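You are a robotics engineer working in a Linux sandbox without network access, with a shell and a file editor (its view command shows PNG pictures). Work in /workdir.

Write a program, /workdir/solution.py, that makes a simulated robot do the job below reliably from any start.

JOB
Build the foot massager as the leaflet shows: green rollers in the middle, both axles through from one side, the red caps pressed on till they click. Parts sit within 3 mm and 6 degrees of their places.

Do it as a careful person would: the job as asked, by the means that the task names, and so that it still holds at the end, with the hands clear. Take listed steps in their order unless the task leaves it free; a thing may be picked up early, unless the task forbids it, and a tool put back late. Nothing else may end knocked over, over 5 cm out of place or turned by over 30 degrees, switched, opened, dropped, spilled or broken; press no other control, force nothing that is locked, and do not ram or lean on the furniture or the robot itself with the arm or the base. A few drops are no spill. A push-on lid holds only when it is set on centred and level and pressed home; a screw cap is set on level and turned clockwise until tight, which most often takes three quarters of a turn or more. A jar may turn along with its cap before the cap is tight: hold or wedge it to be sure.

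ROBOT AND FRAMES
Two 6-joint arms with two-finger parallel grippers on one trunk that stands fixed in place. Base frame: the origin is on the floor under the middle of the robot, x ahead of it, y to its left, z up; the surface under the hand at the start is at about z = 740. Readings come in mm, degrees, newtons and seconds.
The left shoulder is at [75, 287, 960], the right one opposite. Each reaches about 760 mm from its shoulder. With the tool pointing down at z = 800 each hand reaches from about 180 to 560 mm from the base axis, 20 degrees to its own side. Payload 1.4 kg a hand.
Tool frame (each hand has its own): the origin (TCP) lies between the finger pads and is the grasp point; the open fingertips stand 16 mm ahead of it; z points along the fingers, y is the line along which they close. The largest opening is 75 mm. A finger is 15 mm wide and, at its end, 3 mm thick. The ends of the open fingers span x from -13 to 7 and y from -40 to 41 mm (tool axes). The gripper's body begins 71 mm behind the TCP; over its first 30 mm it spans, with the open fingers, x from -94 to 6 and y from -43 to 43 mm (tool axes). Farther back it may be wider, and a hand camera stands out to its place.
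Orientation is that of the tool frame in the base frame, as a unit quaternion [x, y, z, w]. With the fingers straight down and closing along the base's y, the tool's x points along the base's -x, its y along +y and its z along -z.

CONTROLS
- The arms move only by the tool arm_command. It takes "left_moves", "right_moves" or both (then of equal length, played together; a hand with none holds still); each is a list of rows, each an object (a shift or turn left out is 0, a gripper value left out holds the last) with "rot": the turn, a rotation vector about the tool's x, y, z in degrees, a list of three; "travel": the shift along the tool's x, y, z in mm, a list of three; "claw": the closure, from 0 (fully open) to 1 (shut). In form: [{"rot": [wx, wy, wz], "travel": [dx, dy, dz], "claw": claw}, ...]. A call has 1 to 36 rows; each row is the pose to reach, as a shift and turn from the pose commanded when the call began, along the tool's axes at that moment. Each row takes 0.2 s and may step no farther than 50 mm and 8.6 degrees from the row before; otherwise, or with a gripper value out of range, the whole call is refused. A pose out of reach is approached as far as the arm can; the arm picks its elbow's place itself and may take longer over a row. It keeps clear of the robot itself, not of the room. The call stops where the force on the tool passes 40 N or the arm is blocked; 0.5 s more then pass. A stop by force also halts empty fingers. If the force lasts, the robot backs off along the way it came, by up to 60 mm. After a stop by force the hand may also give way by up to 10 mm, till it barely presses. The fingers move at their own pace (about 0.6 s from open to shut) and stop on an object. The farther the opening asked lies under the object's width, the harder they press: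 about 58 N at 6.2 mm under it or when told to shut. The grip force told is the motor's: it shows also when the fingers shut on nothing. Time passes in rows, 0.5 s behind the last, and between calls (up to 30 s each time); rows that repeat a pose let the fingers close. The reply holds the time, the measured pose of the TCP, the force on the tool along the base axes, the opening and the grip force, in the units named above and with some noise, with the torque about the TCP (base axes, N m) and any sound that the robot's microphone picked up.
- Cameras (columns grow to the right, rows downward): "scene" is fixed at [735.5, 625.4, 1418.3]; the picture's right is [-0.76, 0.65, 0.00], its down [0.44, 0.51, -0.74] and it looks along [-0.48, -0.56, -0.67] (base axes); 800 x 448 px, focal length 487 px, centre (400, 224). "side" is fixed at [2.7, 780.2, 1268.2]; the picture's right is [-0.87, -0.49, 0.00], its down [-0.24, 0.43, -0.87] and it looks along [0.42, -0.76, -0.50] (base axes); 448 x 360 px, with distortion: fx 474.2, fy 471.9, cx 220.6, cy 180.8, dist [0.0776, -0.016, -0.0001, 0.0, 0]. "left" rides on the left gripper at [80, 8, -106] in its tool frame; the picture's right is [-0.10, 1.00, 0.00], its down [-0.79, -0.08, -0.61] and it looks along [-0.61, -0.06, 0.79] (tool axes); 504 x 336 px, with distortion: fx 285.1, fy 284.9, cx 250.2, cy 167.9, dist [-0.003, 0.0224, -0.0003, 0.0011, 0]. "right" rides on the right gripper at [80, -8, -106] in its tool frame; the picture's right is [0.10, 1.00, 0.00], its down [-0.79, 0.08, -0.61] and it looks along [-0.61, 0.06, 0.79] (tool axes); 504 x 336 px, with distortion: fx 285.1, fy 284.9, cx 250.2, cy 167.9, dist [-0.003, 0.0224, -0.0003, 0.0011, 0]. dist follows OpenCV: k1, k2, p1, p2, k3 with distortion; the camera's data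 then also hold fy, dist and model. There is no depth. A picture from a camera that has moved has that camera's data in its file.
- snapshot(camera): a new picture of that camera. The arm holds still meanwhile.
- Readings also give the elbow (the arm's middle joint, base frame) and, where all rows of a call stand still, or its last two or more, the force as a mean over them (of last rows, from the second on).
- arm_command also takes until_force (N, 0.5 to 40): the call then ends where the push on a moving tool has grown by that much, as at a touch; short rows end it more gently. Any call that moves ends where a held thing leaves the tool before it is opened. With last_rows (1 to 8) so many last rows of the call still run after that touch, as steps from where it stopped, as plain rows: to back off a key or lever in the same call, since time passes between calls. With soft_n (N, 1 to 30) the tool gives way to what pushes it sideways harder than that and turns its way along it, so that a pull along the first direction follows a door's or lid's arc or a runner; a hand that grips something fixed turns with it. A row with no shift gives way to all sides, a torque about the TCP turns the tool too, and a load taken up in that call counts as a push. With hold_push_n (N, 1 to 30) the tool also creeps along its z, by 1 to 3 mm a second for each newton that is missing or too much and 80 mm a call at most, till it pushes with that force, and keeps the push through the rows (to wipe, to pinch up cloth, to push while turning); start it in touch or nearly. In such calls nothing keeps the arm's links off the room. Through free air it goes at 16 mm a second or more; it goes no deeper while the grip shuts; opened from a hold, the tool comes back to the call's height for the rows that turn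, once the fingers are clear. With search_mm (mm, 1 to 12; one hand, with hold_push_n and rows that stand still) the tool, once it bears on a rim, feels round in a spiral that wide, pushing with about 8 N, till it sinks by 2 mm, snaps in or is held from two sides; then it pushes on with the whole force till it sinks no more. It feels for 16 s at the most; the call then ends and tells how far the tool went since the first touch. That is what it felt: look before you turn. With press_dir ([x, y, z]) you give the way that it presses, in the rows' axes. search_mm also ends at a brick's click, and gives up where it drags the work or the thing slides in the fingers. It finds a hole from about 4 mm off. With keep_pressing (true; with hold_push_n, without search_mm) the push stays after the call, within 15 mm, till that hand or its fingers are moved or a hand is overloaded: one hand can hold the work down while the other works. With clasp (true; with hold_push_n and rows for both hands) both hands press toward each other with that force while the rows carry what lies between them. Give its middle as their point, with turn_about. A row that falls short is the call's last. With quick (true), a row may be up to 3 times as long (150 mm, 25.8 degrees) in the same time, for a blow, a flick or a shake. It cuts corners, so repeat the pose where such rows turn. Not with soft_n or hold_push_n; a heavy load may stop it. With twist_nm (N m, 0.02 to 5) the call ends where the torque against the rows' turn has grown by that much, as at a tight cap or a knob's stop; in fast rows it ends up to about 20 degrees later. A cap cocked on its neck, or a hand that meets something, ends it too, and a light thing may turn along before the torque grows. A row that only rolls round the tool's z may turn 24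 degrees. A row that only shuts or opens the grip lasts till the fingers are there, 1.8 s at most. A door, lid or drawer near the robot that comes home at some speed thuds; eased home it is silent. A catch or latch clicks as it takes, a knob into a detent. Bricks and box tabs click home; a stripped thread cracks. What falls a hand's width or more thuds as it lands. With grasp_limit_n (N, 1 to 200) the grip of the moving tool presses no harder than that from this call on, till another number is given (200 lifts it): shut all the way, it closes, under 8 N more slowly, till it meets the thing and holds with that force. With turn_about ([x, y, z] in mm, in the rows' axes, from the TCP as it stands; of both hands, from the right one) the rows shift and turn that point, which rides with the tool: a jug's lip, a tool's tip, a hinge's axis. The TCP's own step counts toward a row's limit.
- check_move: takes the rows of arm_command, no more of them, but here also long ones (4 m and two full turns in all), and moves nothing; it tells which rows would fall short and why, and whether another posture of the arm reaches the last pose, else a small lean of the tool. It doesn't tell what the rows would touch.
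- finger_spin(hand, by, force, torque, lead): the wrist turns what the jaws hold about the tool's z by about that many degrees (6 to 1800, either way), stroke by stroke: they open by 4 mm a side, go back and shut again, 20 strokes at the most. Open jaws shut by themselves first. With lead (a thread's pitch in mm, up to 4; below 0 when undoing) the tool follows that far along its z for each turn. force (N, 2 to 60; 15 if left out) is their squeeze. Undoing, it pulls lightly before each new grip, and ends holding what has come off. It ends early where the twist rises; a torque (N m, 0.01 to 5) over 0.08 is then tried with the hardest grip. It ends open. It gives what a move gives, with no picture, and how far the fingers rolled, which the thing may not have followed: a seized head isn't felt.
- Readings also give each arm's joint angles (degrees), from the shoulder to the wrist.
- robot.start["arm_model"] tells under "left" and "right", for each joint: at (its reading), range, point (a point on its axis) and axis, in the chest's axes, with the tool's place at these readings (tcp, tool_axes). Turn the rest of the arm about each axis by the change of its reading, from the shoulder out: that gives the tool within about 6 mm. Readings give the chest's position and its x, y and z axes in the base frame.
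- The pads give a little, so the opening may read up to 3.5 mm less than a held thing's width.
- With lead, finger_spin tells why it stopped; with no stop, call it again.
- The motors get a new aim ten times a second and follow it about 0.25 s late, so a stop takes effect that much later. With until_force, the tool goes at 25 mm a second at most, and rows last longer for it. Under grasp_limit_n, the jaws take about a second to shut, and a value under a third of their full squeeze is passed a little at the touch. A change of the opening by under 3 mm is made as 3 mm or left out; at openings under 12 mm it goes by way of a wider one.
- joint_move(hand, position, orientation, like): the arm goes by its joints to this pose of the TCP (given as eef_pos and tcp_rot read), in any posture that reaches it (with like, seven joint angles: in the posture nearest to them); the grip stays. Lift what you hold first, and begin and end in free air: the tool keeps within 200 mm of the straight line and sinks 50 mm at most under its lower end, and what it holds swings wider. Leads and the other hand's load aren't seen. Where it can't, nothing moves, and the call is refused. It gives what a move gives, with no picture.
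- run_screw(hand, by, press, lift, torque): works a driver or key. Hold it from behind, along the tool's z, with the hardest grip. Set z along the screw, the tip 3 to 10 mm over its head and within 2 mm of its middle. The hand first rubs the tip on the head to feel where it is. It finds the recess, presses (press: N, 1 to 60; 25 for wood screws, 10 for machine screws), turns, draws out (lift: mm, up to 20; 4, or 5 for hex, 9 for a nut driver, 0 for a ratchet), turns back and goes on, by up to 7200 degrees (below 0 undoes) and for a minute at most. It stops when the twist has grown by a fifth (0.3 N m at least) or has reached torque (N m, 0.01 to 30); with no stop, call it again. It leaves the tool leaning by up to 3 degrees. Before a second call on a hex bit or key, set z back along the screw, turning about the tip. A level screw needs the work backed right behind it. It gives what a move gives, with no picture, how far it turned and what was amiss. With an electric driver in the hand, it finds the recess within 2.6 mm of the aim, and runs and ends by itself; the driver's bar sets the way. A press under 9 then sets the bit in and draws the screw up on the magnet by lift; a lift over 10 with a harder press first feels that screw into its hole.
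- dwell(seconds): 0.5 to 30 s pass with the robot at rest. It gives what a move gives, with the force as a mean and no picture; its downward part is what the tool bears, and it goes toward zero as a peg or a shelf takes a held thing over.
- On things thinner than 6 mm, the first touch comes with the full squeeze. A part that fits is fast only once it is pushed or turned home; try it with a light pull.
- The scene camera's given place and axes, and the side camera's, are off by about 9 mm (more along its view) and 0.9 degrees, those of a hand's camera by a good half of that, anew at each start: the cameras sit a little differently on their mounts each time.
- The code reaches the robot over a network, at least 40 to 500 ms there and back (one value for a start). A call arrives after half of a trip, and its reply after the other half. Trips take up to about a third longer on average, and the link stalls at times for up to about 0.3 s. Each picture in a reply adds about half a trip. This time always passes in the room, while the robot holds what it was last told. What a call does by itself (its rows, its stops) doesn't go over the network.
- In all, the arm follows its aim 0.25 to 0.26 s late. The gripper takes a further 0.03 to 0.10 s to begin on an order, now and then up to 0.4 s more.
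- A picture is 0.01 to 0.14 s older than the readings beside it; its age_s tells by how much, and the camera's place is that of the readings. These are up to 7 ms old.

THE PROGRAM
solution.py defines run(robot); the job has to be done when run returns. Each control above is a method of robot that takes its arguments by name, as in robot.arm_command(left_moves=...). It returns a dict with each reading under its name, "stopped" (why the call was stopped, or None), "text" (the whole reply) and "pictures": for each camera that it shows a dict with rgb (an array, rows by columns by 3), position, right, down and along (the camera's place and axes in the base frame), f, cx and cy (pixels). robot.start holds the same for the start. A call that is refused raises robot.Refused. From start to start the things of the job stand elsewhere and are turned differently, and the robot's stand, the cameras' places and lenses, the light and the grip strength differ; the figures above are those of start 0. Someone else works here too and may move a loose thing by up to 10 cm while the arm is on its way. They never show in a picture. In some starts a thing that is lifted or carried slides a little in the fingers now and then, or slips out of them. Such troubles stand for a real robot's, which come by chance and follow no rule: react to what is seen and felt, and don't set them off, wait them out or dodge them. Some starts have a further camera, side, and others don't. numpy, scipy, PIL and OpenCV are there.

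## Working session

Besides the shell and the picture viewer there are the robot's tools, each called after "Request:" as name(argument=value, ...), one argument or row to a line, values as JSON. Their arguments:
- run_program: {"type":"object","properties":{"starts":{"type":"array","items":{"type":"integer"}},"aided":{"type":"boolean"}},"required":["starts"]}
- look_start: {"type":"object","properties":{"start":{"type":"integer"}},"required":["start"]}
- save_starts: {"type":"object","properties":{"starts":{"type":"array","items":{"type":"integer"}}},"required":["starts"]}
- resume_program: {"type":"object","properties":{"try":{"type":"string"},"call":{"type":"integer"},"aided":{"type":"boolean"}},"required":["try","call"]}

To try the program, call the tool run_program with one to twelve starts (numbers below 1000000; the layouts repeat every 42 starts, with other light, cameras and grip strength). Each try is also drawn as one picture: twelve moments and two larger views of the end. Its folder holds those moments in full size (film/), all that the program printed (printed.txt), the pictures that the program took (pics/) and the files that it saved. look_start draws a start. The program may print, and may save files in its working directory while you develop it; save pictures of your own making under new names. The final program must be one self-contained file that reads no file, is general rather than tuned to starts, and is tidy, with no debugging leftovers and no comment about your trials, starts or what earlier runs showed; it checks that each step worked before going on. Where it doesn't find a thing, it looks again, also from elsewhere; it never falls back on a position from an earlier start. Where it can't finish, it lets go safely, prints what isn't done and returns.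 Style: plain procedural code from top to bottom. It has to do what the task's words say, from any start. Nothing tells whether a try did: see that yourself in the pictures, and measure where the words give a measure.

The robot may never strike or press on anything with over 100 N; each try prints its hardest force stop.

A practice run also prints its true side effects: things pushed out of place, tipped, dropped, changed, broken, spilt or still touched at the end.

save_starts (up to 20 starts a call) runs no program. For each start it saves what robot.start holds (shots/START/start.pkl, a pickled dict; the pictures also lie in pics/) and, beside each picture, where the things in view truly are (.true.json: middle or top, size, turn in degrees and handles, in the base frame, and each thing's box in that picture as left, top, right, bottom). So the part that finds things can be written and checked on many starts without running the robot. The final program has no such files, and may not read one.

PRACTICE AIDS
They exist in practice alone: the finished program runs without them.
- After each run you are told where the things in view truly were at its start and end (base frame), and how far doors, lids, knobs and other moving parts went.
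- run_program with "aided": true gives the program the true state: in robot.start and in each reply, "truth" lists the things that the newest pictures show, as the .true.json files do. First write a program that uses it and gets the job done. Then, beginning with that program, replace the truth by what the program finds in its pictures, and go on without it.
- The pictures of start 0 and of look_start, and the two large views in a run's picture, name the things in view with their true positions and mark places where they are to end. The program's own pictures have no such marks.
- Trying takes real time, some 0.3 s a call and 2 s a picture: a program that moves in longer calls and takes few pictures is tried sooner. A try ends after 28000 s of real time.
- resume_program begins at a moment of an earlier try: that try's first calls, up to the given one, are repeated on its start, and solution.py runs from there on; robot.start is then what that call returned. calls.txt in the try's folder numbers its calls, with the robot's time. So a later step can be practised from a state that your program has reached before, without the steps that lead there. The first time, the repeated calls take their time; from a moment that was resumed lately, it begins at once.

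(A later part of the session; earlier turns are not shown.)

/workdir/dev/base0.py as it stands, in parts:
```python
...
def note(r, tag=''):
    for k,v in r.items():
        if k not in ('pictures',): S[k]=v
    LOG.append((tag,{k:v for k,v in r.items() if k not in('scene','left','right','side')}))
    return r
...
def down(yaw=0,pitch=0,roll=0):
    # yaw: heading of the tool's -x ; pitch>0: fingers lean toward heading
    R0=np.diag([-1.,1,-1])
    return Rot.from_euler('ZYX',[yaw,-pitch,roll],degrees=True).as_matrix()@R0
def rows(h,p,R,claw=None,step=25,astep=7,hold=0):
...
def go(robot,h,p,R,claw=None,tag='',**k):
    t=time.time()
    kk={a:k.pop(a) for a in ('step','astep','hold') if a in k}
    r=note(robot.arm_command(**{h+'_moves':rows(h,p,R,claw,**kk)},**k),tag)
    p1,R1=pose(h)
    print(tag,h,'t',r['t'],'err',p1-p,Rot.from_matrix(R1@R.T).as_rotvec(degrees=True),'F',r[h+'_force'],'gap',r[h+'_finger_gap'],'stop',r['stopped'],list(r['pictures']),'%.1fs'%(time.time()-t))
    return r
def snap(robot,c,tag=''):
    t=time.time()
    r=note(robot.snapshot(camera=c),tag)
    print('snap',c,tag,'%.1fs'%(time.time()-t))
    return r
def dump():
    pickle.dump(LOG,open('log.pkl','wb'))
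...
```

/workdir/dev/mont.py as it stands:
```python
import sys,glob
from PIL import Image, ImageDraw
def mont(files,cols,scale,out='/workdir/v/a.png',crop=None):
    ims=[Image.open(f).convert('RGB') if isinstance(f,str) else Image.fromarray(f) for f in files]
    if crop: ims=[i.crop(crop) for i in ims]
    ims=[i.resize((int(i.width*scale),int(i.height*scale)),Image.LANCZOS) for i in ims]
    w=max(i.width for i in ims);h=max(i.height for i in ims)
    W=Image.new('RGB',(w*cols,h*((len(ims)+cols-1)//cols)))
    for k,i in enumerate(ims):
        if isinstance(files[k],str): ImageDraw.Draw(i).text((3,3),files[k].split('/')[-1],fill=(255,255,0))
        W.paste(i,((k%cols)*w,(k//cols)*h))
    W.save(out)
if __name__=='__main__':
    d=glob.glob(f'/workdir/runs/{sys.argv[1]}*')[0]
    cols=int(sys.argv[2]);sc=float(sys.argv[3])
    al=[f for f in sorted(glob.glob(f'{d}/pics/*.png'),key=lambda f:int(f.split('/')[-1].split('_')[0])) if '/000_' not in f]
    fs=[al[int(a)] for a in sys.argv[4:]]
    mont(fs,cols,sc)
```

View /workdir/v/a.png

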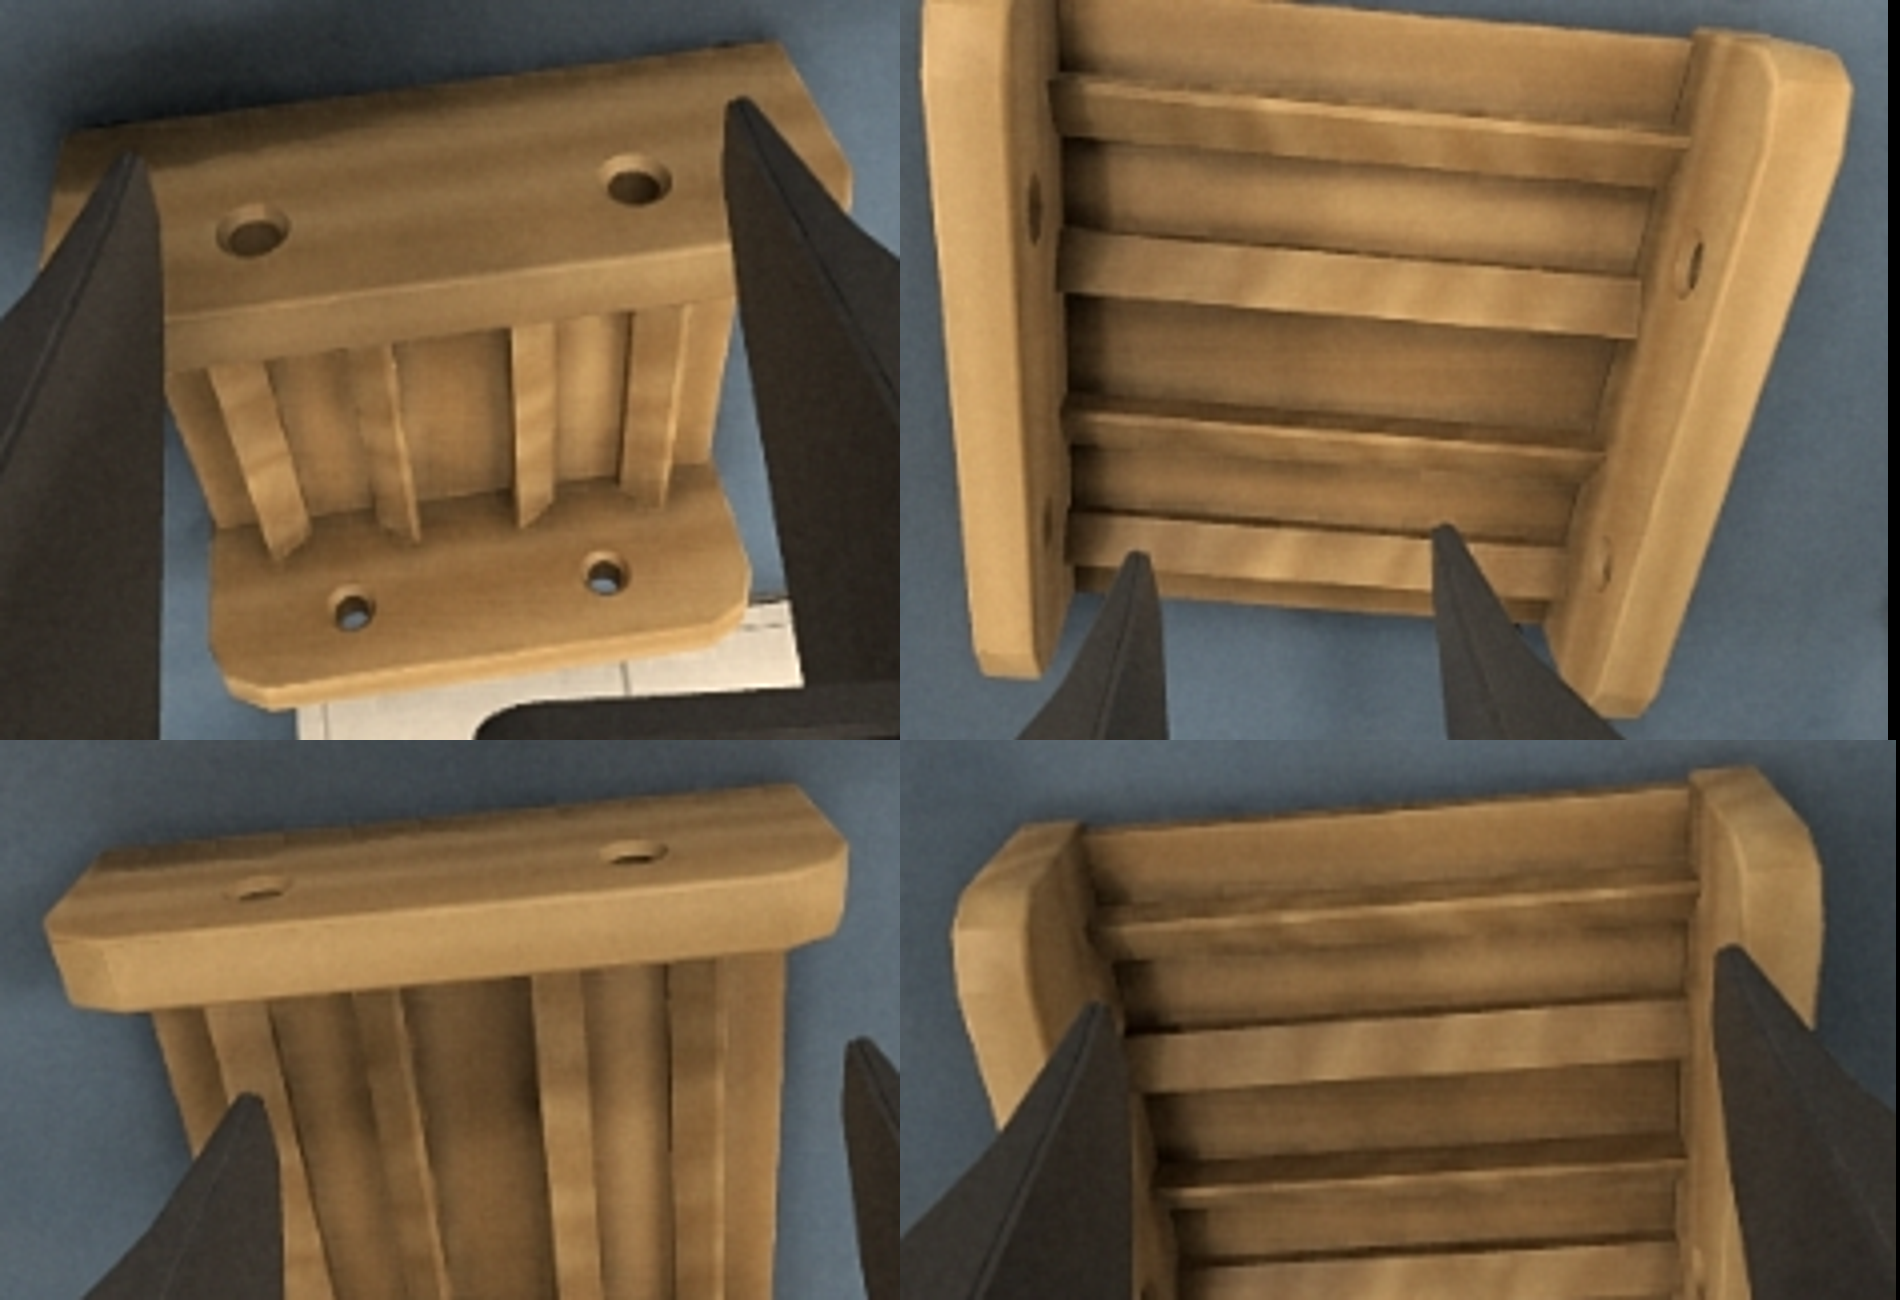

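```bash
cd /workdir/dev; cat > vis0.py <<'E'
import numpy as np, cv2, json, glob, pickle
from PIL import Image
from scipy.spatial.transform import Rotation as Rot
from scipy.ndimage import map_coordinates
from scipy.optimize import least_squares
np.set_printoptions(precision=2, suppress=True, linewidth=200)
def load(f):
    p=json.load(open(f[:-4]+'.json')); p['rgb']=np.array(Image.open(f).convert('RGB')); p['file']=f
    return p
def T(R=np.eye(3),p=(0,0,0)):
    M=np.eye(4);M[:3,:3]=R;M[:3,3]=p;return M
def ex(v): return T(Rot.from_rotvec(v[3:],degrees=True).as_matrix(),v[:3])
def lg(M): return np.r_[M[:3,3],Rot.from_matrix(M[:3,:3]).as_rotvec(degrees=True)]
inv=np.linalg.inv
def camT(p):
    R=np.array([p['right'],p['down'],p['along']],float).T
    return T(Rot.from_matrix(R).as_matrix(),p['position'])
def ap(M,P): return np.asarray(P,float)@M[:3,:3].T+M[:3,3]
def proj(p,P):
    x=P[...,0]/P[...,2];y=P[...,1]/P[...,2]
    k1,k2,p1,p2,k3=p.get('dist',[0]*5)
    r=x*x+y*y;s=1+r*(k1+r*(k2+r*k3))
    return np.stack([p['f']*(x*s+2*p1*x*y+p2*(r+2*x*x))+p['cx'],p.get('fy',p['f'])*(y*s+p1*(r+2*y*y)+2*p2*x*y)+p['cy']],-1)
def frame_pieces(g):
    L,W,H,t,a1,b1,a2,b2,a3,wb,hb=g
    prof=[(W/2,0),(W/2,H-b1),(W/2-a2,H-b2),(W/2-a1,H)]
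    prof=prof+[(-y,z) for y,z in prof]
    out=[np.array([(s*x,y,z) for x in (L/2,L/2-t) for y,z in prof]) for s in (1,-1)]
    out.append(np.array([(x,y,z) for x in(-L/2+t,L/2-t) for y in(-wb/2,wb/2) for z in (0,hb)]))
    return out
def sil(p,M,pieces,step=3):
    hs=[];out=[]
    for V in pieces:
        uv=proj(p,ap(M,V)).astype(np.float32); idx=cv2.convexHull(uv,returnPoints=False)[:,0]; hs.append((uv,idx))
    for k,(uv,idx) in enumerate(hs):
        c=uv.mean(0)
        for i,j in zip(idx,np.roll(idx,-1)):
            d=uv[j]-uv[i];l=np.linalg.norm(d)
            if l<3: continue
            n=np.array([d[1],-d[0]])/l
            if n@(uv[i]-c)<0:n=-n
            m=max(1,int(l/step))
            for s in (np.arange(m)+.5)/m:
                q=proj(p,ap(M,pieces[k][i]*(1-s)+pieces[k][j]*s))
                if any(cv2.pointPolygonTest(u[ix],tuple(map(float,q+n*1.5)),True)>-1 for kk,(u,ix) in enumerate(hs) if kk!=k): continue
                out.append((k,i,j,s,*q,*n))
    return np.array(out)
def measure(p,S,rng):
    im=p['rgb'].astype(float); ch=(im[...,0]-im[...,2]); rel=ch/(im.sum(2)+20)
    t=np.arange(-rng-3,rng+3.01,.25)
    q=S[:,None,4:6]+t[None,:,None]*S[:,None,6:8]
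    f=lambda a:map_coordinates(a,[q[...,1],q[...,0]],order=1,cval=np.nan)
    A=f(ch);B=f(rel)
    off=np.full(len(S),np.nan)
    for i in range(len(S)):
        g=A[i,:-24]-A[i,24:]; ok=(B[i,:-24]>.15)&(B[i,24:]<-.06)
        if not ok.any() or np.isnan(A[i]).any(): continue
        g2=np.where(ok,A[i,8:-16]-A[i,16:-8],-1); j=np.argmax(g2)
        seg=A[i,j+2:j+23]; hi,lo=seg[0],seg[-1]
        off[i]=t[j+2]+np.trapezoid((seg-lo)/(hi-lo),dx=.25)
    return off
def pts(pieces,S):
    return np.array([pieces[int(k)][int(i)]*(1-s)+pieces[int(k)][int(j)]*s for k,i,j,s in S[:,:4]])
E
cat > t1.py <<'E'
from vis0 import *
d='/workdir/runs/006_start27/pics/'
P=[load(d+f'{i:03d}_left.png') for i in (3,5,8,10,12,15,36,39)]
F=T(Rot.from_euler('z',-8,degrees=True).as_matrix(),[364,99,740])
g=np.array([152,140,54,15,14,14,4,4,0,136,8.])
Ms=[inv(camT(p))@F for p in P]
def fit(p,M,g,rngs):
    pc=frame_pieces(g)
    for rng in rngs:
        S=sil(p,M,pc);o=measure(p,S,rng);k=~np.isnan(o);S=S[k];q=S[:,4:6]+o[k,None]*S[:,6:8];X=pts(pc,S)
        r=least_squares(lambda v:np.r_[((proj(p,ap(M@ex(v),X))-q)*S[:,6:8]).sum(1),v*.02*rng/5],np.zeros(6),loss='soft_l1',f_scale=max(.3,rng/8))
        M=M@ex(r.x)
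    return M,S,q
for it in range(4):
    D=[fit(p,M,g,[25,25,15,10,5,3,3] if it==0 else [3,2]) for p,M in zip(P,Ms)]
    Ms=[x[0] for x in D]
    def res(v):
        gg=g+v[:11];pc=frame_pieces(gg)
        return np.concatenate([((proj(p,ap(M@ex(v[11+6*i:17+6*i]),pts(pc,S)))-q)*S[:,6:8]).sum(1) for i,(p,(M,S,q)) in enumerate(zip(P,D))]+[v[:11]*.05,[(gg[0]-152)*10]])
    r=least_squares(res,np.zeros(11+6*len(P)),loss='soft_l1',f_scale=.3)
    g=g+r.x[:11];Ms=[M@ex(r.x[11+6*i:17+6*i]) for i,M in enumerate(Ms)]
    print(g,np.std(r.fun),np.median(abs(r.fun)))
ims=[]
for p,M in zip(P,Ms):
    C=F@inv(M); print(p['file'][-12:],'cam err (cam axes)',lg(inv(camT(p))@C),' world',C[:3,3]-camT(p)[:3,3],lg(C@inv(camT(p)))[3:])
    im=cv2.resize(p['rgb'],None,fx=3,fy=3,interpolation=cv2.INTER_CUBIC)
    for u in sil(p,M,frame_pieces(g))[:,4:6]: cv2.circle(im,tuple(int(round(x)) for x in u*3+1),1,(255,0,0),-1)
    ims.append(im[0:750,300:1250])
pickle.dump((g,Ms),open('t1.pkl','wb'))
from mont import mont
mont([ims[i] for i in (1,5,3,7)],2,1)
E
time python3 t1.py
```

```text
[152.   140.43  52.86  13.08  14.31  13.6    3.81   5.01  -0.   136.73   6.41] 0.2363280593730887 0.09663287111223759
[152.   140.84  53.26  13.1   14.3   13.79   3.79   5.16  -0.   137.11   6.46] 0.22173060738603717 0.10376066769928502
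[152.   140.66  53.09  13.23  14.26  13.58   3.72   5.17  -0.   137.03   6.43] 0.21114318570628776 0.10503418707950415
[152.   140.82  53.13  13.07  14.28  13.79   3.79   5.13  -0.   137.11   6.37] 0.2141240445174815 0.11225390151784617
003_left.png cam err (cam axes) [ -9.85 -10.32  -6.64  -1.32   4.2    1.59]  world [-14.5   -5.55   2.59] [ 3.85 -2.67  0.  ]
005_left.png cam err (cam axes) [-3.67 -1.57 -2.69  0.36  3.73  1.26]  world [-3.58 -2.88  1.43] [ 3.78 -0.53  1.02]
008_left.png cam err (cam axes) [-3.32 -0.49 -6.55  1.88  3.08  0.7 ]  world [-4.85  1.2   5.4 ] [ 3.26 -1.39  0.96]
010_left.png cam err (cam axes) [-3.58  0.66 -8.99  3.07  0.64 -0.7 ]  world [-2.26  5.22  7.86] [ 2.97 -0.87  0.88]
012_left.png cam err (cam axes) [-38.2  -33.3  -45.55  -1.11   6.03  -0.58]  world [-26.62  45.58  43.09] [-2.37 -5.53  1.32]
015_left.png cam err (cam axes) [-1.61 -4.2  -0.65 -0.27  3.9   1.81]  world [-3.71 -0.63 -2.55] [ 3.85 -1.29  1.43]
036_left.png cam err (cam axes) [-6.64 -3.52 -2.64 -0.45  3.83  1.6 ]  world [-5.07 -6.14 -0.09] [ 3.94 -0.87  1.08]
039_left.png cam err (cam axes) [ -3.85   0.52 -10.14   3.5    1.65  -0.36]  world [-3.22  6.04  8.43] [ 3.43 -1.36  1.22]
real	0m17.086s
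user	0m28.413s
sys	0m0.320s
```

View /workdir/v/a.png

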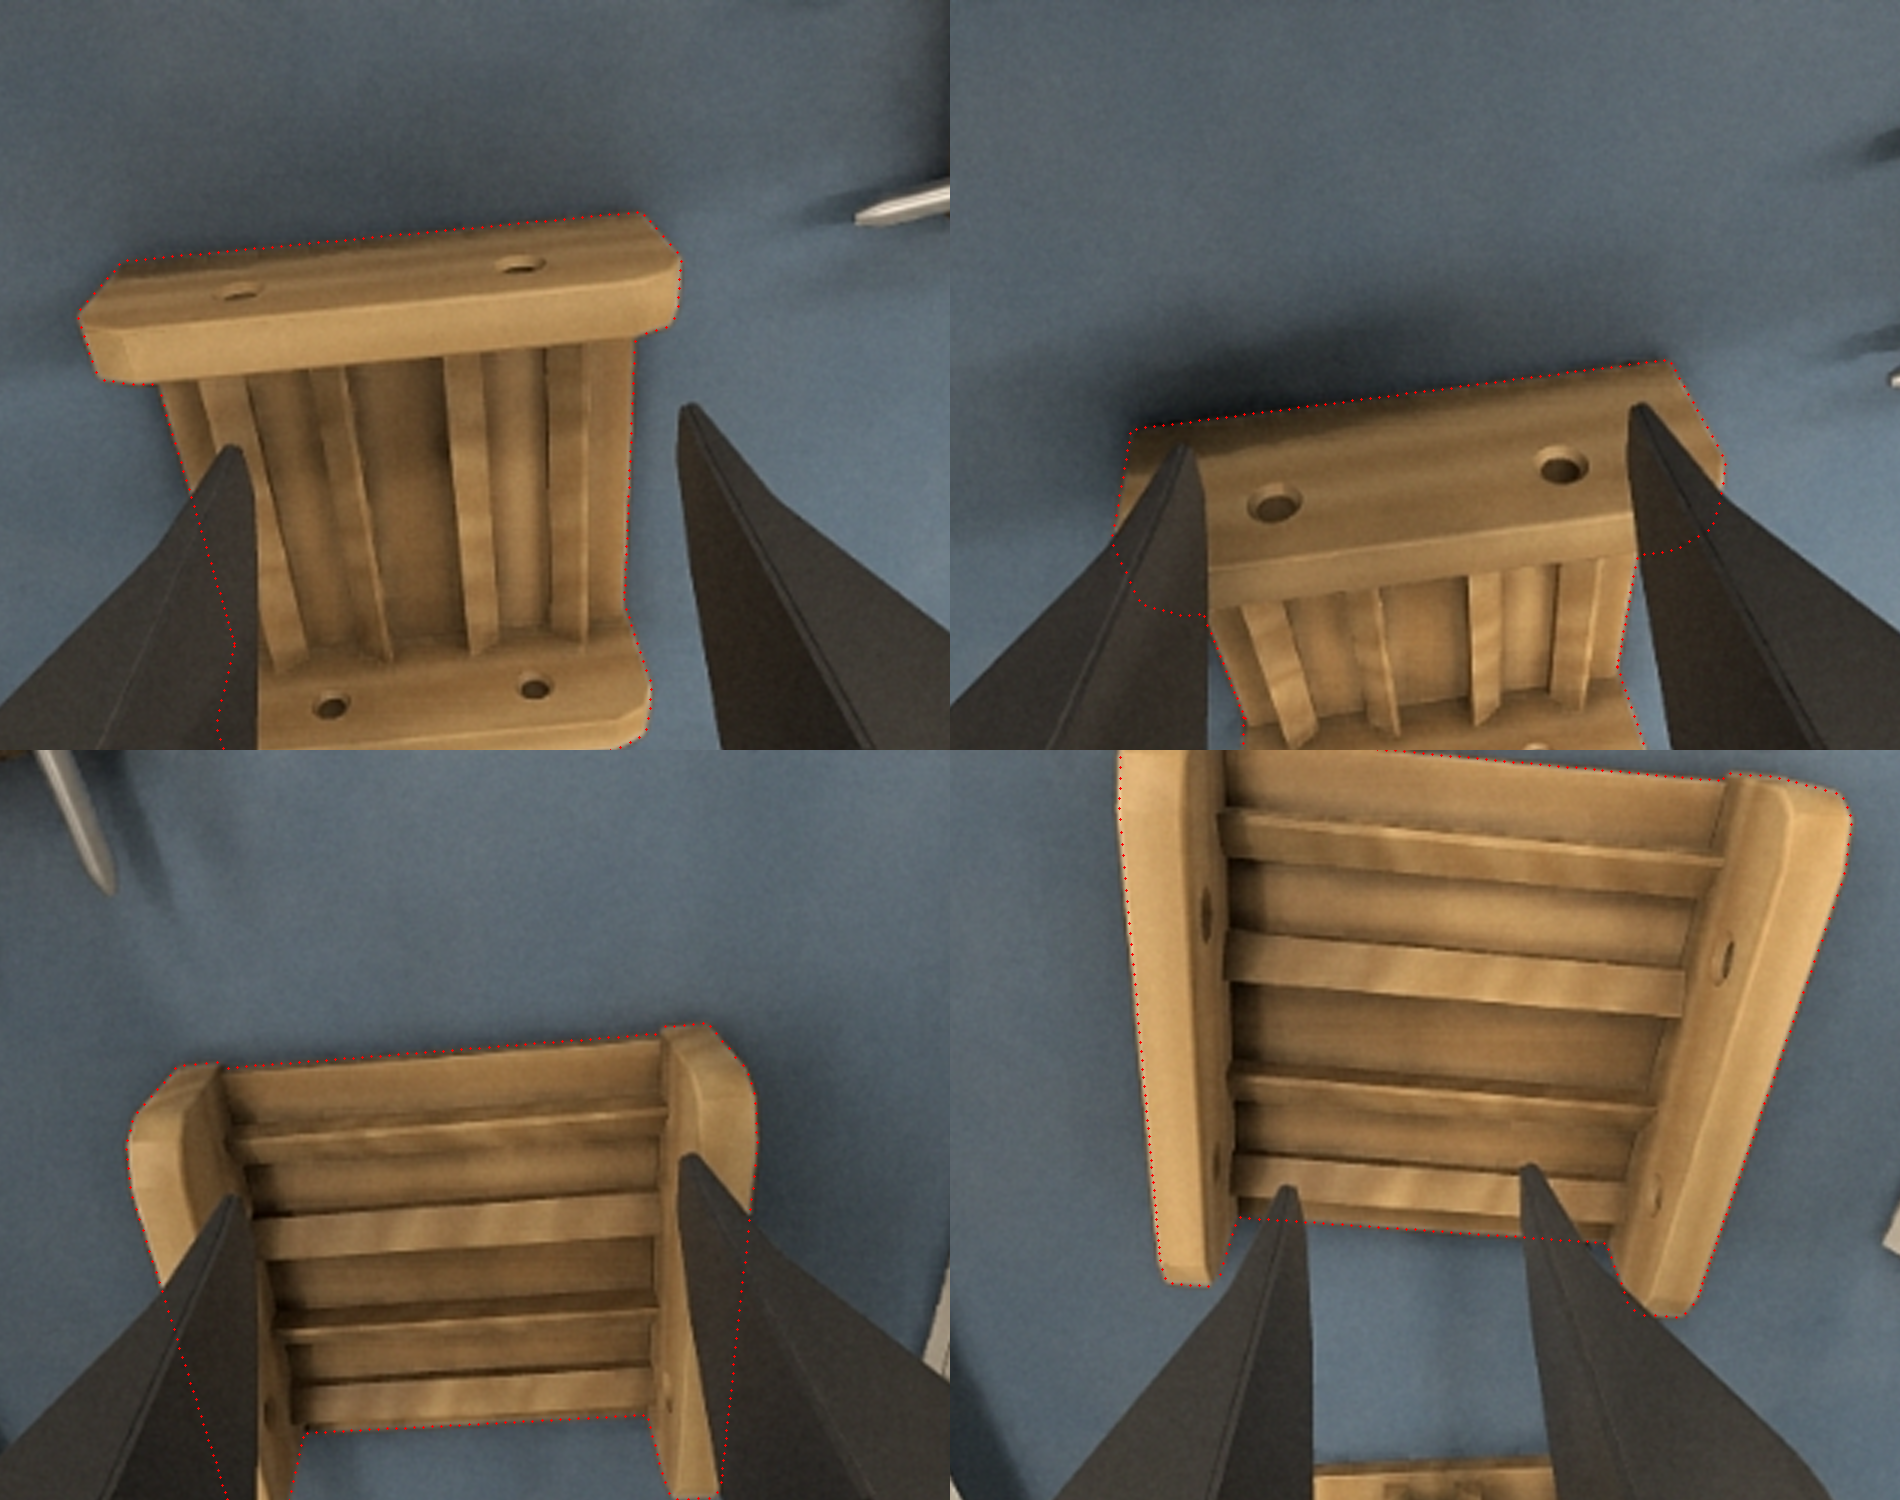

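```bash
cd /workdir/dev; cat > e3.py <<'E'
def run(robot):
    note(robot.start,'start')
    F=np.array([t for t in robot.start['truth'] if t['name']=='massager frame'][0]['centre'])
    rng=np.random.default_rng(1)
    for h,o,sg in (('left','right',1),('right','left',-1)):
        go(robot,o,[280,-sg*330,950],down(0),claw=0)
        n=0
        while n<30:
            heading=sg*rng.uniform(-135,35); pitch=rng.uniform(-30,15); roll=rng.uniform(-15,15)
            R=down(heading,pitch,roll)
            cam=np.array([80,8*sg,-106.]); a=np.radians(rng.uniform(21,27))
            al=np.array([-np.sin(a),rng.uniform(-.25,.25),np.cos(a)])
            p=F-R@(cam+al*rng.uniform(240,330))
            if p[2]<850 or p[0]>520 or p[0]<230: continue
            rr=rows(h,p,R)
            if len(rr)>16: continue
            go(robot,h,p,R,tag='cal',claw=float(n//5%2),hold=1)
            snap(robot,h,'cal'); n+=1
        go(robot,h,[330,sg*200,950],down(0))
        for c in (0,.2,.4,.6,.8,1):
            go(robot,h,[330,sg*200,950],down(0),claw=c,hold=3,tag='open'); snap(robot,h,'open')
    dump()
E
cat base0.py e3.py > ../solution.py
```

```text
(no output)
```

Request:
run_program(
  starts=[25,33,18],
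  aided=true,
)

```text
start 25: the program ran to its end; ended at 130 s after 148 calls; force stops 0; side effects: none; picture: runs/007_start25/film.png
truly, at the start (base frame, mm): massager frame middle [427.0, 30.0, 767.0], turned 95.0 degrees; ribbed roller middle [476.0, -220.0, 772.0], turned 65.0 degrees; studded roller middle [476.0, -360.0, 772.0], turned -96.0 degrees; ribbed roller middle [401.0, -290.0, 772.0], turned -145.0 degrees; ribbed roller middle [401.0, -360.0, 772.0], turned -158.0 degrees; studded roller middle [401.0, -220.0, 772.0], turned -12.0 degrees; ribbed roller middle [476.0, -290.0, 772.0], turned -95.0 degrees; steel axle middle [303.0, 221.0, 760.0], turned 0.0 degrees; steel axle middle [357.0, 221.0, 760.0], turned 0.0 degrees; axle cap middle [341.0, -261.0, 761.0], turned 90.0 degrees; axle cap middle [341.0, -321.0, 761.0], turned 90.0 degrees
truly, at the end (base frame, mm): massager frame middle [427.0, 30.0, 767.0], turned 95.0 degrees; ribbed roller middle [476.0, -220.0, 772.0], turned 65.0 degrees; studded roller middle [476.0, -360.0, 772.0], turned -96.0 degrees; ribbed roller middle [401.0, -290.0, 772.0], turned -145.0 degrees; ribbed roller middle [401.0, -360.0, 772.0], turned -158.0 degrees; studded roller middle [401.0, -220.0, 772.0], turned -12.0 degrees; ribbed roller middle [476.0, -290.0, 772.0], turned -95.0 degrees; steel axle middle [303.0, 221.0, 760.0], turned 0.0 degrees; steel axle middle [357.0, 221.0, 760.0], turned 0.0 degrees; axle cap middle [341.0, -261.0, 761.0], turned 90.0 degrees; axle cap middle [341.0, -321.0, 761.0], turned 90.0 degrees; leaflet middle [729.0, -25.0, 873.0], turned -95.0 degrees
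.08 -1.59] F [1.0, 0.3, -2.2] gap 0.0 stop None [] 0.7s
snap right cal 0.4s
cal right t 95.9 err [ 52.24   6.52 -71.46] [ 8.6  -5.01  6.56] F [4.5, 3.8, 0.8] gap 0.0 stop None [] 0.6s
snap right cal 0.4s
cal right t 99.5 err [-9.62 -6.69  7.24] [-3.34  2.21  1.22] F [3.0, 2.9, 0.5] gap 0.0 stop None [] 2.3s
snap right cal 0.6s
cal right t 102.8 err [ 2.75 -1.08  7.21] [ 1.38 -0.66 -1.43] F [2.8, 2.3, 1.6] gap 75.0 stop None [] 2.0s
snap right cal 0.4s
cal right t 105.2 err [13.38 15.63 -4.2 ] [ 2.75 -3.93  1.12] F [-1.5, -0.9, -1.7] gap 75.0 stop None [] 1.3s
snap right cal 0.6s
cal right t 106.2 err [-16.27  40.83 -79.88] [  7.43 -10.48  57.36] F [-6.9, -7.8, -3.2] gap 75.0 stop None [] 0.7s
snap right cal 0.4s
cal right t 107.2 err [-43.5  -22.   -36.92] [  4.86 -23.65  29.64] F [-4.9, -4.6, -3.0] gap 75.0 stop None [] 0.6s
snap right cal 0.4s
cal right t 108.1 err [-71.11  -2.47  12.23] [  5.7  -24.76 -11.13] F [0.8, 1.4, 0.6] gap 75.0 stop None [] 0.6s
snap right cal 0.4s
cal right t 109.6 err [-82.27 -43.58  22.21] [ 23.47 -21.4  -60.73] F [-2.9, -3.5, -2.2] gap 0.0 stop None [] 0.9s
snap right cal 0.5s
cal right t 110.6 err [ -4.86 -36.35 -31.34] [  6.2  -11.63  34.87] F [4.4, 4.3, 0.7] gap 0.0 stop None [] 0.6s
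snap right cal 0.4s
cal right t 111.5 err [  4.05  -9.56 -28.93] [ 13.21  -9.66 -35.49] F [2.5, 3.2, 0.4] gap 0.0 stop None [] 0.6s
snap right cal 0.4s
cal right t 113.3 err [-11.83 -14.84   0.19] [-3.51  2.73  0.14] F [3.6, 3.4, 0.8] gap 0.0 stop None [] 1.1s
snap right cal 0.4s
cal right t 116.2 err [-3.6  -3.7  -2.16] [-0.77  1.95 -0.61] F [0.7, 1.1, -0.1] gap 0.0 stop None [] 1.9s
snap right cal 0.4s
 right t 120.5 err [3.2 2.  1.2] [ 0.   -0.57  1.6 ] F [1.9, 0.9, 0.5] gap 0.0 stop None [] 2.5s
open right t 121.9 err [-1.3 -0.7  0.4] [ 0.23 -0.11 -0.46] F [1.9, 1.9, 1.5] gap 75.0 stop None [] 1.0s
snap right open 0.4s
open right t 123.5 err [-1.4 -0.7  0.2] [ 0.23 -0.11 -0.46] F [1.0, 0.7, 0.2] gap 60.0 stop None [] 0.9s
snap right open 0.4s
open right t 125.0 err [-1.3 -0.5  0.8] [ 0.11 -0.11 -0.23] F [-3.7, -0.2, -1.7] gap 45.0 stop None [] 0.9s
snap right open 0.4s
open right t 126.6 err [0.8 0.1 1.4] [ 0.23 -0.34  0.  ] F [-3.0, -1.2, -0.5] gap 30.0 stop None [] 0.9s
snap right open 0.4s
open right t 128.1 err [1.2 0.8 0.4] [ 0.11 -0.11  0.23] F [-2.0, -0.9, -0.9] gap 15.0 stop None [] 0.9s
snap right open 0.5s
open right t 129.7 err [1.3 0.6 0.4] [ 0.11 -0.11  0.11] F [-1.5, 0.2, -0.5] gap 0.0 stop None [] 1.0s
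snap right open 0.4s

start 33: the program ran to its end; ended at 161 s after 148 calls; force stops 0; side effects: none; picture: runs/007_start33/film.png
truly, at the start (base frame, mm): massager frame middle [376.0, 42.0, 767.0], turned 157.0 degrees; ribbed roller middle [526.0, -170.0, 772.0], turned 65.0 degrees; studded roller middle [526.0, -310.0, 772.0], turned -96.0 degrees; ribbed roller middle [451.0, -240.0, 772.0], turned -145.0 degrees; ribbed roller middle [451.0, -310.0, 772.0], turned -158.0 degrees; studded roller middle [451.0, -170.0, 772.0], turned -12.0 degrees; ribbed roller middle [526.0, -240.0, 772.0], turned -96.0 degrees; steel axle middle [354.0, 271.0, 760.0], turned 0.0 degrees; steel axle middle [408.0, 271.0, 760.0], turned 0.0 degrees; axle cap middle [391.0, -211.0, 761.0], turned 90.0 degrees; axle cap middle [391.0, -271.0, 761.0], turned 90.0 degrees
truly, at the end (base frame, mm): massager frame middle [376.0, 42.0, 767.0], turned 157.0 degrees; ribbed roller middle [526.0, -170.0, 772.0], turned 65.0 degrees; studded roller middle [526.0, -310.0, 772.0], turned -96.0 degrees; ribbed roller middle [451.0, -240.0, 772.0], turned -145.0 degrees; ribbed roller middle [451.0, -310.0, 772.0], turned -158.0 degrees; studded roller middle [451.0, -170.0, 772.0], turned -12.0 degrees; ribbed roller middle [526.0, -240.0, 772.0], turned -96.0 degrees; steel axle middle [354.0, 271.0, 760.0], turned 0.0 degrees; steel axle middle [408.0, 271.0, 760.0], turned 0.0 degrees; axle cap middle [391.0, -211.0, 761.0], turned 90.0 degrees; axle cap middle [391.0, -271.0, 761.0], turned 90.0 degrees
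 [1.7, 0.7, 0.4] gap 0.0 stop None [] 1.1s
snap right cal 0.6s
cal right t 124.5 err [ 1.83 -1.58  6.33] [ 1.12  0.03 -0.25] F [-3.6, -6.7, -0.7] gap 0.0 stop None [] 1.0s
snap right cal 0.5s
cal right t 126.3 err [  0.25  -2.55 -11.9 ] [-0.16  0.34  0.17] F [1.1, 2.0, -0.7] gap 0.0 stop None [] 1.0s
snap right cal 0.5s
cal right t 127.6 err [ 38.44 -14.78 -39.96] [ 4.06 -1.57  8.31] F [-0.8, -2.4, -1.6] gap 75.0 stop None [] 0.7s
snap right cal 0.5s
cal right t 131.6 err [0.18 4.01 2.54] [ 0.16 -0.16  1.17] F [0.2, 1.0, 0.7] gap 75.0 stop None [] 2.4s
snap right cal 0.6s
cal right t 135.4 err [ 0.75 -3.58  5.71] [ 0.65 -0.67 -1.62] F [-2.3, -4.3, -0.8] gap 75.0 stop None [] 2.3s
snap right cal 0.5s
cal right t 138.1 err [-0.22 -0.27 -1.5 ] [-0.57 -0.19  1.73] F [-2.8, -3.5, -1.3] gap 75.0 stop None [] 1.6s
snap right cal 0.5s
cal right t 139.7 err [-23.47  21.43 -58.68] [ 5.22 -4.85 45.23] F [-6.2, -7.0, -2.3] gap 75.0 stop None [] 0.9s
snap right cal 0.6s
cal right t 141.4 err [-51.8  -42.3  -17.82] [ -0.06 -17.51  18.11] F [-2.5, -2.9, -1.2] gap 0.0 stop None [] 0.9s
snap right cal 0.5s
cal right t 142.6 err [-78.21 -21.67  32.43] [ -1.14 -20.61 -22.12] F [-4.6, -4.7, -2.0] gap 0.0 stop None [] 0.7s
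snap right cal 0.5s
cal right t 143.8 err [-88.97 -62.88  41.11] [ 15.15 -21.39 -71.7 ] F [-3.8, -1.4, -0.6] gap 0.0 stop None [] 0.7s
snap right cal 0.5s
cal right t 145.0 err [-10.06 -54.05 -12.14] [ 3.4  -6.45 23.49] F [0.7, 0.3, 1.0] gap 0.0 stop None [] 0.6s
snap right cal 0.4s
cal right t 146.2 err [ -1.55 -28.56  -9.83] [  7.17  -7.42 -46.77] F [-0.4, -1.0, 0.6] gap 0.0 stop None [] 0.6s
snap right cal 0.5s
 right t 149.4 err [ 2.5  1.  -5.6] [-0.92  1.03  1.26] F [4.0, 1.2, 1.0] gap 0.0 stop None [] 2.0s
open right t 150.9 err [-0.6 -0.1  0.5] [ 0.34 -0.34  0.11] F [2.3, 1.9, 0.9] gap 75.0 stop None [] 1.2s
snap right open 0.5s
open right t 152.8 err [-0.8  0.   0.4] [ 0.23 -0.34 -0.34] F [-0.9, 0.0, -1.1] gap 60.1 stop None [] 1.0s
snap right open 0.5s
open right t 154.6 err [-0.5 -0.1  1.6] [ 0.11  0.23 -0.23] F [-2.5, -1.0, -1.4] gap 45.1 stop None [] 1.0s
snap right open 0.5s
open right t 156.4 err [-0.2  0.   1.6] [ 0.11  0.11 -0.23] F [-1.3, -0.7, -0.2] gap 29.9 stop None [] 1.0s
snap right open 0.5s
open right t 158.3 err [0.9 0.2 1.2] [ 0.11 -0.23 -0.23] F [-0.2, 0.4, 1.3] gap 15.0 stop None [] 1.0s
snap right open 0.6s
open right t 160.1 err [0.8 0.1 1. ] [ 0.   -0.11  0.  ] F [-0.9, -0.4, 0.7] gap 0.0 stop None [] 1.0s
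snap right open 0.5s

start 18: the program ran to its end; ended at 180 s after 148 calls; force stops 0; side effects: none; picture: runs/007_start18/film.png
truly, at the start (base frame, mm): massager frame middle [447.0, 35.0, 767.0], turned 31.0 degrees; ribbed roller middle [476.0, -170.0, 772.0], turned 65.0 degrees; studded roller middle [476.0, -310.0, 772.0], turned -96.0 degrees; ribbed roller middle [401.0, -240.0, 772.0], turned -145.0 degrees; ribbed roller middle [401.0, -310.0, 772.0], turned -158.0 degrees; studded roller middle [401.0, -170.0, 772.0], turned -12.0 degrees; ribbed roller middle [476.0, -240.0, 772.0], turned -96.0 degrees; steel axle middle [304.0, 271.0, 760.0], turned 0.0 degrees; steel axle middle [358.0, 271.0, 760.0], turned 0.0 degrees; axle cap middle [341.0, -211.0, 761.0], turned 90.0 degrees; axle cap middle [341.0, -271.0, 761.0], turned 90.0 degrees
truly, at the end (base frame, mm): massager frame middle [447.0, 35.0, 767.0], turned 31.0 degrees; ribbed roller middle [476.0, -170.0, 772.0], turned 65.0 degrees; studded roller middle [476.0, -310.0, 772.0], turned -96.0 degrees; ribbed roller middle [401.0, -240.0, 772.0], turned -145.0 degrees; ribbed roller middle [401.0, -310.0, 772.0], turned -158.0 degrees; studded roller middle [401.0, -170.0, 772.0], turned -12.0 degrees; ribbed roller middle [476.0, -240.0, 772.0], turned -96.0 degrees; steel axle middle [304.0, 271.0, 760.0], turned 0.0 degrees; steel axle middle [358.0, 271.0, 760.0], turned 0.0 degrees; axle cap middle [341.0, -211.0, 761.0], turned 90.0 degrees; axle cap middle [341.0, -271.0, 761.0], turned 90.0 degrees
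 F [-5.1, -5.5, -1.2] gap 0.0 stop None [] 1.1s
snap right cal 0.6s
cal right t 137.9 err [ 10.35   5.55 -49.  ] [ 4.8  -1.45 -2.8 ] F [5.8, 5.4, 0.8] gap 0.0 stop None [] 0.9s
snap right cal 0.5s
cal right t 139.5 err [ 47.44  -7.18 -80.36] [ 8.97 -3.49  5.2 ] F [-1.2, -2.0, -1.2] gap 0.0 stop None [] 0.8s
snap right cal 0.6s
cal right t 143.8 err [-2.02  2.21  1.84] [-0.27 -0.35  1.03] F [3.9, 3.2, 1.7] gap 74.9 stop None [] 2.5s
snap right cal 0.7s
cal right t 148.1 err [ 1.05 -2.58  8.81] [ 1.04 -0.54 -1.45] F [-1.5, -2.1, 0.6] gap 74.9 stop None [] 2.2s
snap right cal 0.6s
cal right t 149.9 err [ 1.08 -3.17 -5.2 ] [-6.15  0.3  40.74] F [-0.5, -0.3, 0.3] gap 74.9 stop None [] 0.9s
snap right cal 0.6s
cal right t 151.6 err [-28.37  23.13 -79.58] [ 3.06 -0.07 96.35] F [-1.5, -1.9, -0.7] gap 74.9 stop None [] 0.9s
snap right cal 0.7s
cal right t 153.2 err [-57.1  -40.8  -38.72] [  3.43 -15.92  69.46] F [-1.9, -1.4, -0.4] gap 74.9 stop None [] 0.8s
snap right cal 0.6s
cal right t 155.3 err [-84.31 -20.17  10.13] [  3.96 -20.01  28.54] F [3.0, 1.6, 0.7] gap 0.0 stop None [] 1.2s
snap right cal 0.6s
cal right t 156.9 err [-95.57 -61.18  20.01] [ 18.38 -14.71 -22.07] F [0.0, 0.7, 0.7] gap 0.0 stop None [] 0.8s
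snap right cal 0.6s
cal right t 158.7 err [-17.56 -53.25 -31.64] [ 1.6  -4.23 72.83] F [-0.1, 0.5, -0.5] gap 0.0 stop None [] 0.9s
snap right cal 0.7s
cal right t 160.3 err [ -8.75 -27.26 -29.53] [ 5.77 -5.74  1.97] F [-2.5, -2.4, 0.3] gap 0.0 stop None [] 0.8s
snap right cal 0.7s
cal right t 162.4 err [-43.63  25.96   3.09] [-10.31  -3.74  24.59] F [-4.5, -3.3, -1.2] gap 0.0 stop None [] 1.1s
snap right cal 0.6s
 right t 166.2 err [ 3.3  2.  -5.3] [0.11 0.23 0.34] F [0.2, 0.6, 0.5] gap 0.0 stop None [] 2.0s
open right t 167.9 err [ 0.2  0.7 -0.1] [ 0.11 -0.11 -0.11] F [2.0, -0.1, 1.1] gap 74.6 stop None [] 1.0s
snap right open 0.6s
open right t 170.1 err [0.  0.3 0.2] [ 0.23 -0.23 -0.23] F [3.3, 1.9, 1.0] gap 59.5 stop None [] 1.1s
snap right open 0.7s
open right t 172.4 err [-2.5 -1.1 -0.1] [ 0.    0.23 -0.23] F [0.0, 0.0, -0.5] gap 44.5 stop None [] 1.0s
snap right open 0.6s
open right t 174.7 err [-2.3 -1.1 -0.1] [ 0.    0.23 -0.23] F [-2.3, 0.2, -1.5] gap 29.4 stop None [] 1.1s
snap right open 0.6s
open right t 176.9 err [-2.2 -0.4  0.2] [-0.11  0.11 -0.11] F [-1.5, -0.2, -1.4] gap 14.6 stop None [] 1.1s
snap right open 0.7s
open right t 179.1 err [0.7 0.3 0. ] [ 0.    0.11 -0.11] F [-3.0, -1.4, -0.7] gap 0.0 stop None [] 1.2s
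snap right open 0.7s
```

```bash
cd /workdir; ls runs; python3 - <<'E'
import pickle,collections,re
L=pickle.load(open('runs/007_start25/log.pkl','rb'))
C=collections.Counter()
ex={}
for tag,r in L:
    for l in r['text'].split('\n'):
        k=re.sub(r'[-\d.]+','#',l)
        if not re.match(r'(left|right)_|chest|t:',k): C[k]+=1; ex[k]=(l,r.get('left_joint angles'),r.get('right_joint angles'))
for k,n in C.most_common(): print(n,ex[k])
E
```

```text
004_start3
005_start27
006_start27
007_start18
007_start25
007_start33
72 ('taken', None, None)
38 ("right joints allow a turn about the tool's z of: [100.0, -140.0]", [-6.9, -0.4, 0.0, 112.1, 68.5, 90.3, -6.8], [17.7, 13.1, 0.0, 96.7, 70.1, 89.9, 17.6])
38 ("left joints allow a turn about the tool's z of: [120.0, -130.0]", [-6.7, -0.2, 0.0, 111.7, 68.5, 90.3, -6.7], [-6.2, -1.1, 0.0, 112.2, 68.8, 89.7, -6.0])
20 ('left hand out of reach, approached as far as the arm can: row 1 (row 1: joint 4 at its end (1 is at the shoulder); short by 8.0 mm and 3.0 degrees)', [37.7, 61.0, 0.0, 31.0, 88.2, 91.5, 46.6], [-6.2, -1.1, 0.0, 112.2, 68.8, 89.7, -6.0])
20 ('right hand out of reach, approached as far as the arm can: row 1 (row 1: joint 4 at its end (1 is at the shoulder); short by 4.0 mm and 5.0 degrees)', [-6.9, -0.4, 0.0, 112.0, 68.5, 90.3, -6.7], [46.6, 60.6, 0.0, 33.1, 82.8, 93.8, -7.9])
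```

```bash
cd /workdir/dev; cat >> vis0.py <<'E'
def runpics(d):
    """pictures of a run with the readings before each"""
    L=pickle.load(open(d+'/log.pkl','rb')); out=[]; S={}; prev={}
    for tag,r in L:
        if 't' in r: prev=dict(S); S.update({k:v for k,v in r.items() if k!='pictures'})
        if tag!='start':
            for c,p in r['pictures'].items():
                p=dict(p); p['cam']=c; p['S']=dict(S); p['prev']=prev; p['tag']=tag; p['truth']=r.get('truth'); out.append(p)
    return L[0][1],out
def fk(m,q):
    M=np.eye(4); ax=[]
    for i in (0,1,3,4,5,6):
        a=np.array(m['axis'][i],float);a/=np.linalg.norm(a);pt=np.array(m['point'][i],float)+[0,0,960]
        ax.append((M[:3,:3]@a,ap(M,pt)))
        R=Rot.from_rotvec(a*(q[i]-m['at'][i]),degrees=True).as_matrix()
        M=M@T(R,pt-R@pt)
    return M@T(Rot.from_matrix(np.array(m['tool_axes']).T).as_matrix(),np.array(m['tcp'])+[0,0,960]),ax
def toolT(S,h): return T(Rot.from_quat(S[h+'_tcp_rot']).as_matrix(),S[h+'_eef_pos'])
G=np.array([152,140.6,53.3,13.5,14.3,13.8,3.8,5,0,137,6.4])
def coarse(p,M,pc,rng=40):
    im=p['rgb'].astype(np.float32); rel=(im[...,0]-im[...,2])/(im.sum(2)+20)
    w=(rel>.15).astype(np.float32); b=(rel<-.06).astype(np.float32)
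    m=np.zeros(w.shape,np.uint8)
    for V in pc: cv2.fillConvexPoly(m,cv2.convexHull(np.round(proj(p,ap(M,V))).astype(np.int32)),1)
    ring=cv2.dilate(m,np.ones((13,13)))-m
    pad=lambda a:cv2.copyMakeBorder(a,rng,rng,rng,rng,cv2.BORDER_CONSTANT,value=0)
    sc=cv2.matchTemplate(pad(w*.2-b),m.astype(np.float32),cv2.TM_CCORR)+cv2.matchTemplate(pad(b-w)*.5,ring.astype(np.float32),cv2.TM_CCORR)
    j,i=np.unravel_index(sc.argmax(),sc.shape)
    return ex([0,0,0,-np.degrees((j-rng)/p['f']),np.degrees((i-rng)/p['f']),0])@M
def fit(p,M,pc,rngs):
    for rng in rngs:
        S=sil(p,M,pc);o=measure(p,S,rng);k=~np.isnan(o);S=S[k];q=S[:,4:6]+o[k,None]*S[:,6:8];X=pts(pc,S)
        r=least_squares(lambda v:np.r_[((proj(p,ap(M@ex(v),X))-q)*S[:,6:8]).sum(1),v*rng*rng*.01],np.zeros(6),loss='cauchy',f_scale=max(.3,rng/4))
        M=M@ex(r.x)
    return M,S,q,r.fun[:-6]
E
cat > t2.py <<'E'
from vis0 import *
import sys
for s in (25,33,18):
    st,P=runpics(f'/workdir/runs/007_start{s}')
    t=[t for t in st['truth'] if t['name']=='massager frame'][0]
    F=T(Rot.from_euler('z',t['yaw'],degrees=True).as_matrix(),t['centre'][:2]+[740])
    pc=frame_pieces(G); out=[]
    for p in P:
        if p['tag']!='cal': continue
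        try:
            M=coarse(p,inv(camT(p))@F,pc)
            M,S,q,res=fit(p,M,pc,[10,8,6,4,3,2,2])
        except Exception as e: print('fail',e); continue
        p['M']=M;p['Sm']=S;p['q']=q;p['res']=res; out.append(p)
    print(s,[(len(p['res']),round(float(np.mean(abs(p['res'])<.5)),2)) for p in out])
    pickle.dump((st,F,out),open(f'cal{s}.pkl','wb'))
E
export OMP_NUM_THREADS=1; time python3 t2.py
```

```text
25 [(143, 0.97), (162, 0.93), (145, 0.96), (148, 0.98), (160, 0.93), (154, 0.93), (155, 0.94), (150, 0.93), (150, 0.94), (120, 0.91), (139, 0.91), (141, 0.94), (138, 0.96), (146, 0.99), (147, 0.99), (160, 0.93), (140, 0.97), (144, 0.97), (158, 0.96), (139, 0.96), (161, 0.95), (142, 0.99), (136, 1.0), (133, 1.0), (136, 0.97), (144, 0.96), (143, 0.94), (141, 0.97), (136, 0.95), (142, 0.97), (173, 0.94), (120, 0.99), (125, 0.99), (139, 0.88), (118, 0.97), (123, 0.98), (160, 0.92), (141, 0.99), (136, 0.96), (128, 0.97), (154, 0.99), (149, 0.99), (156, 0.97), (156, 0.96), (154, 0.95), (79, 0.97), (120, 0.93), (111, 0.88), (113, 0.89), (131, 0.92), (140, 0.95), (168, 0.97), (175, 0.98), (170, 0.98), (174, 0.98), (149, 0.97), (147, 0.93), (149, 0.95), (79, 0.97), (94, 0.99)]
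33 [(177, 0.93), (130, 0.96), (163, 0.93), (115, 0.97), (117, 0.96), (128, 0.94), (138, 0.95), (155, 0.94), (131, 0.99), (142, 0.98), (151, 0.96), (163, 0.91), (151, 0.93), (143, 0.92), (151, 0.92), (131, 0.96), (130, 0.98), (135, 1.0), (131, 0.98), (131, 0.99), (150, 0.93), (164, 0.98), (125, 0.97), (129, 1.0), (182, 0.91), (165, 0.96), (121, 0.99), (136, 0.99), (136, 0.99), (144, 0.98), (154, 0.99), (191, 0.96), (132, 0.98), (152, 0.88), (154, 0.91), (139, 0.93), (146, 0.92), (145, 0.92), (189, 0.95), (122, 0.92), (130, 0.9), (129, 0.9), (127, 0.91), (126, 0.97), (127, 0.93), (132, 0.89), (131, 0.92), (123, 0.94), (127, 0.91), (115, 0.91), (133, 0.89), (143, 0.9), (158, 0.94), (150, 0.9), (129, 0.88), (145, 0.9), (147, 0.9), (140, 0.91), (151, 0.88), (148, 0.89)]
18 [(203, 0.94), (174, 0.95), (167, 0.98), (168, 0.98), (118, 0.99), (126, 0.97), (123, 0.98), (123, 0.98), (129, 0.99), (128, 0.98), (145, 0.97), (143, 0.96), (180, 0.98), (180, 0.97), (180, 0.96), (151, 0.95), (153, 0.96), (157, 0.97), (233, 0.9), (175, 0.99), (164, 0.96), (199, 0.94), (185, 0.95), (196, 0.95), (198, 0.96), (184, 0.99), (176, 0.98), (129, 0.98), (154, 0.99), (155, 0.99), (139, 0.97), (130, 0.98), (134, 0.95), (137, 0.93), (203, 0.98), (192, 0.94), (179, 0.94), (145, 0.97), (132, 0.98), (132, 0.98), (136, 0.98), (139, 0.94), (138, 0.98), (139, 0.94), (136, 0.97), (128, 0.98), (176, 0.94), (136, 0.92), (157, 0.92), (153, 0.93), (116, 0.98), (182, 0.97), (176, 0.92), (167, 0.97), (153, 0.95), (164, 0.94), (162, 0.95), (161, 0.96), (160, 0.97), (131, 0.93)]
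real	0m29.030s
user	0m26.813s
sys	0m2.100s
```

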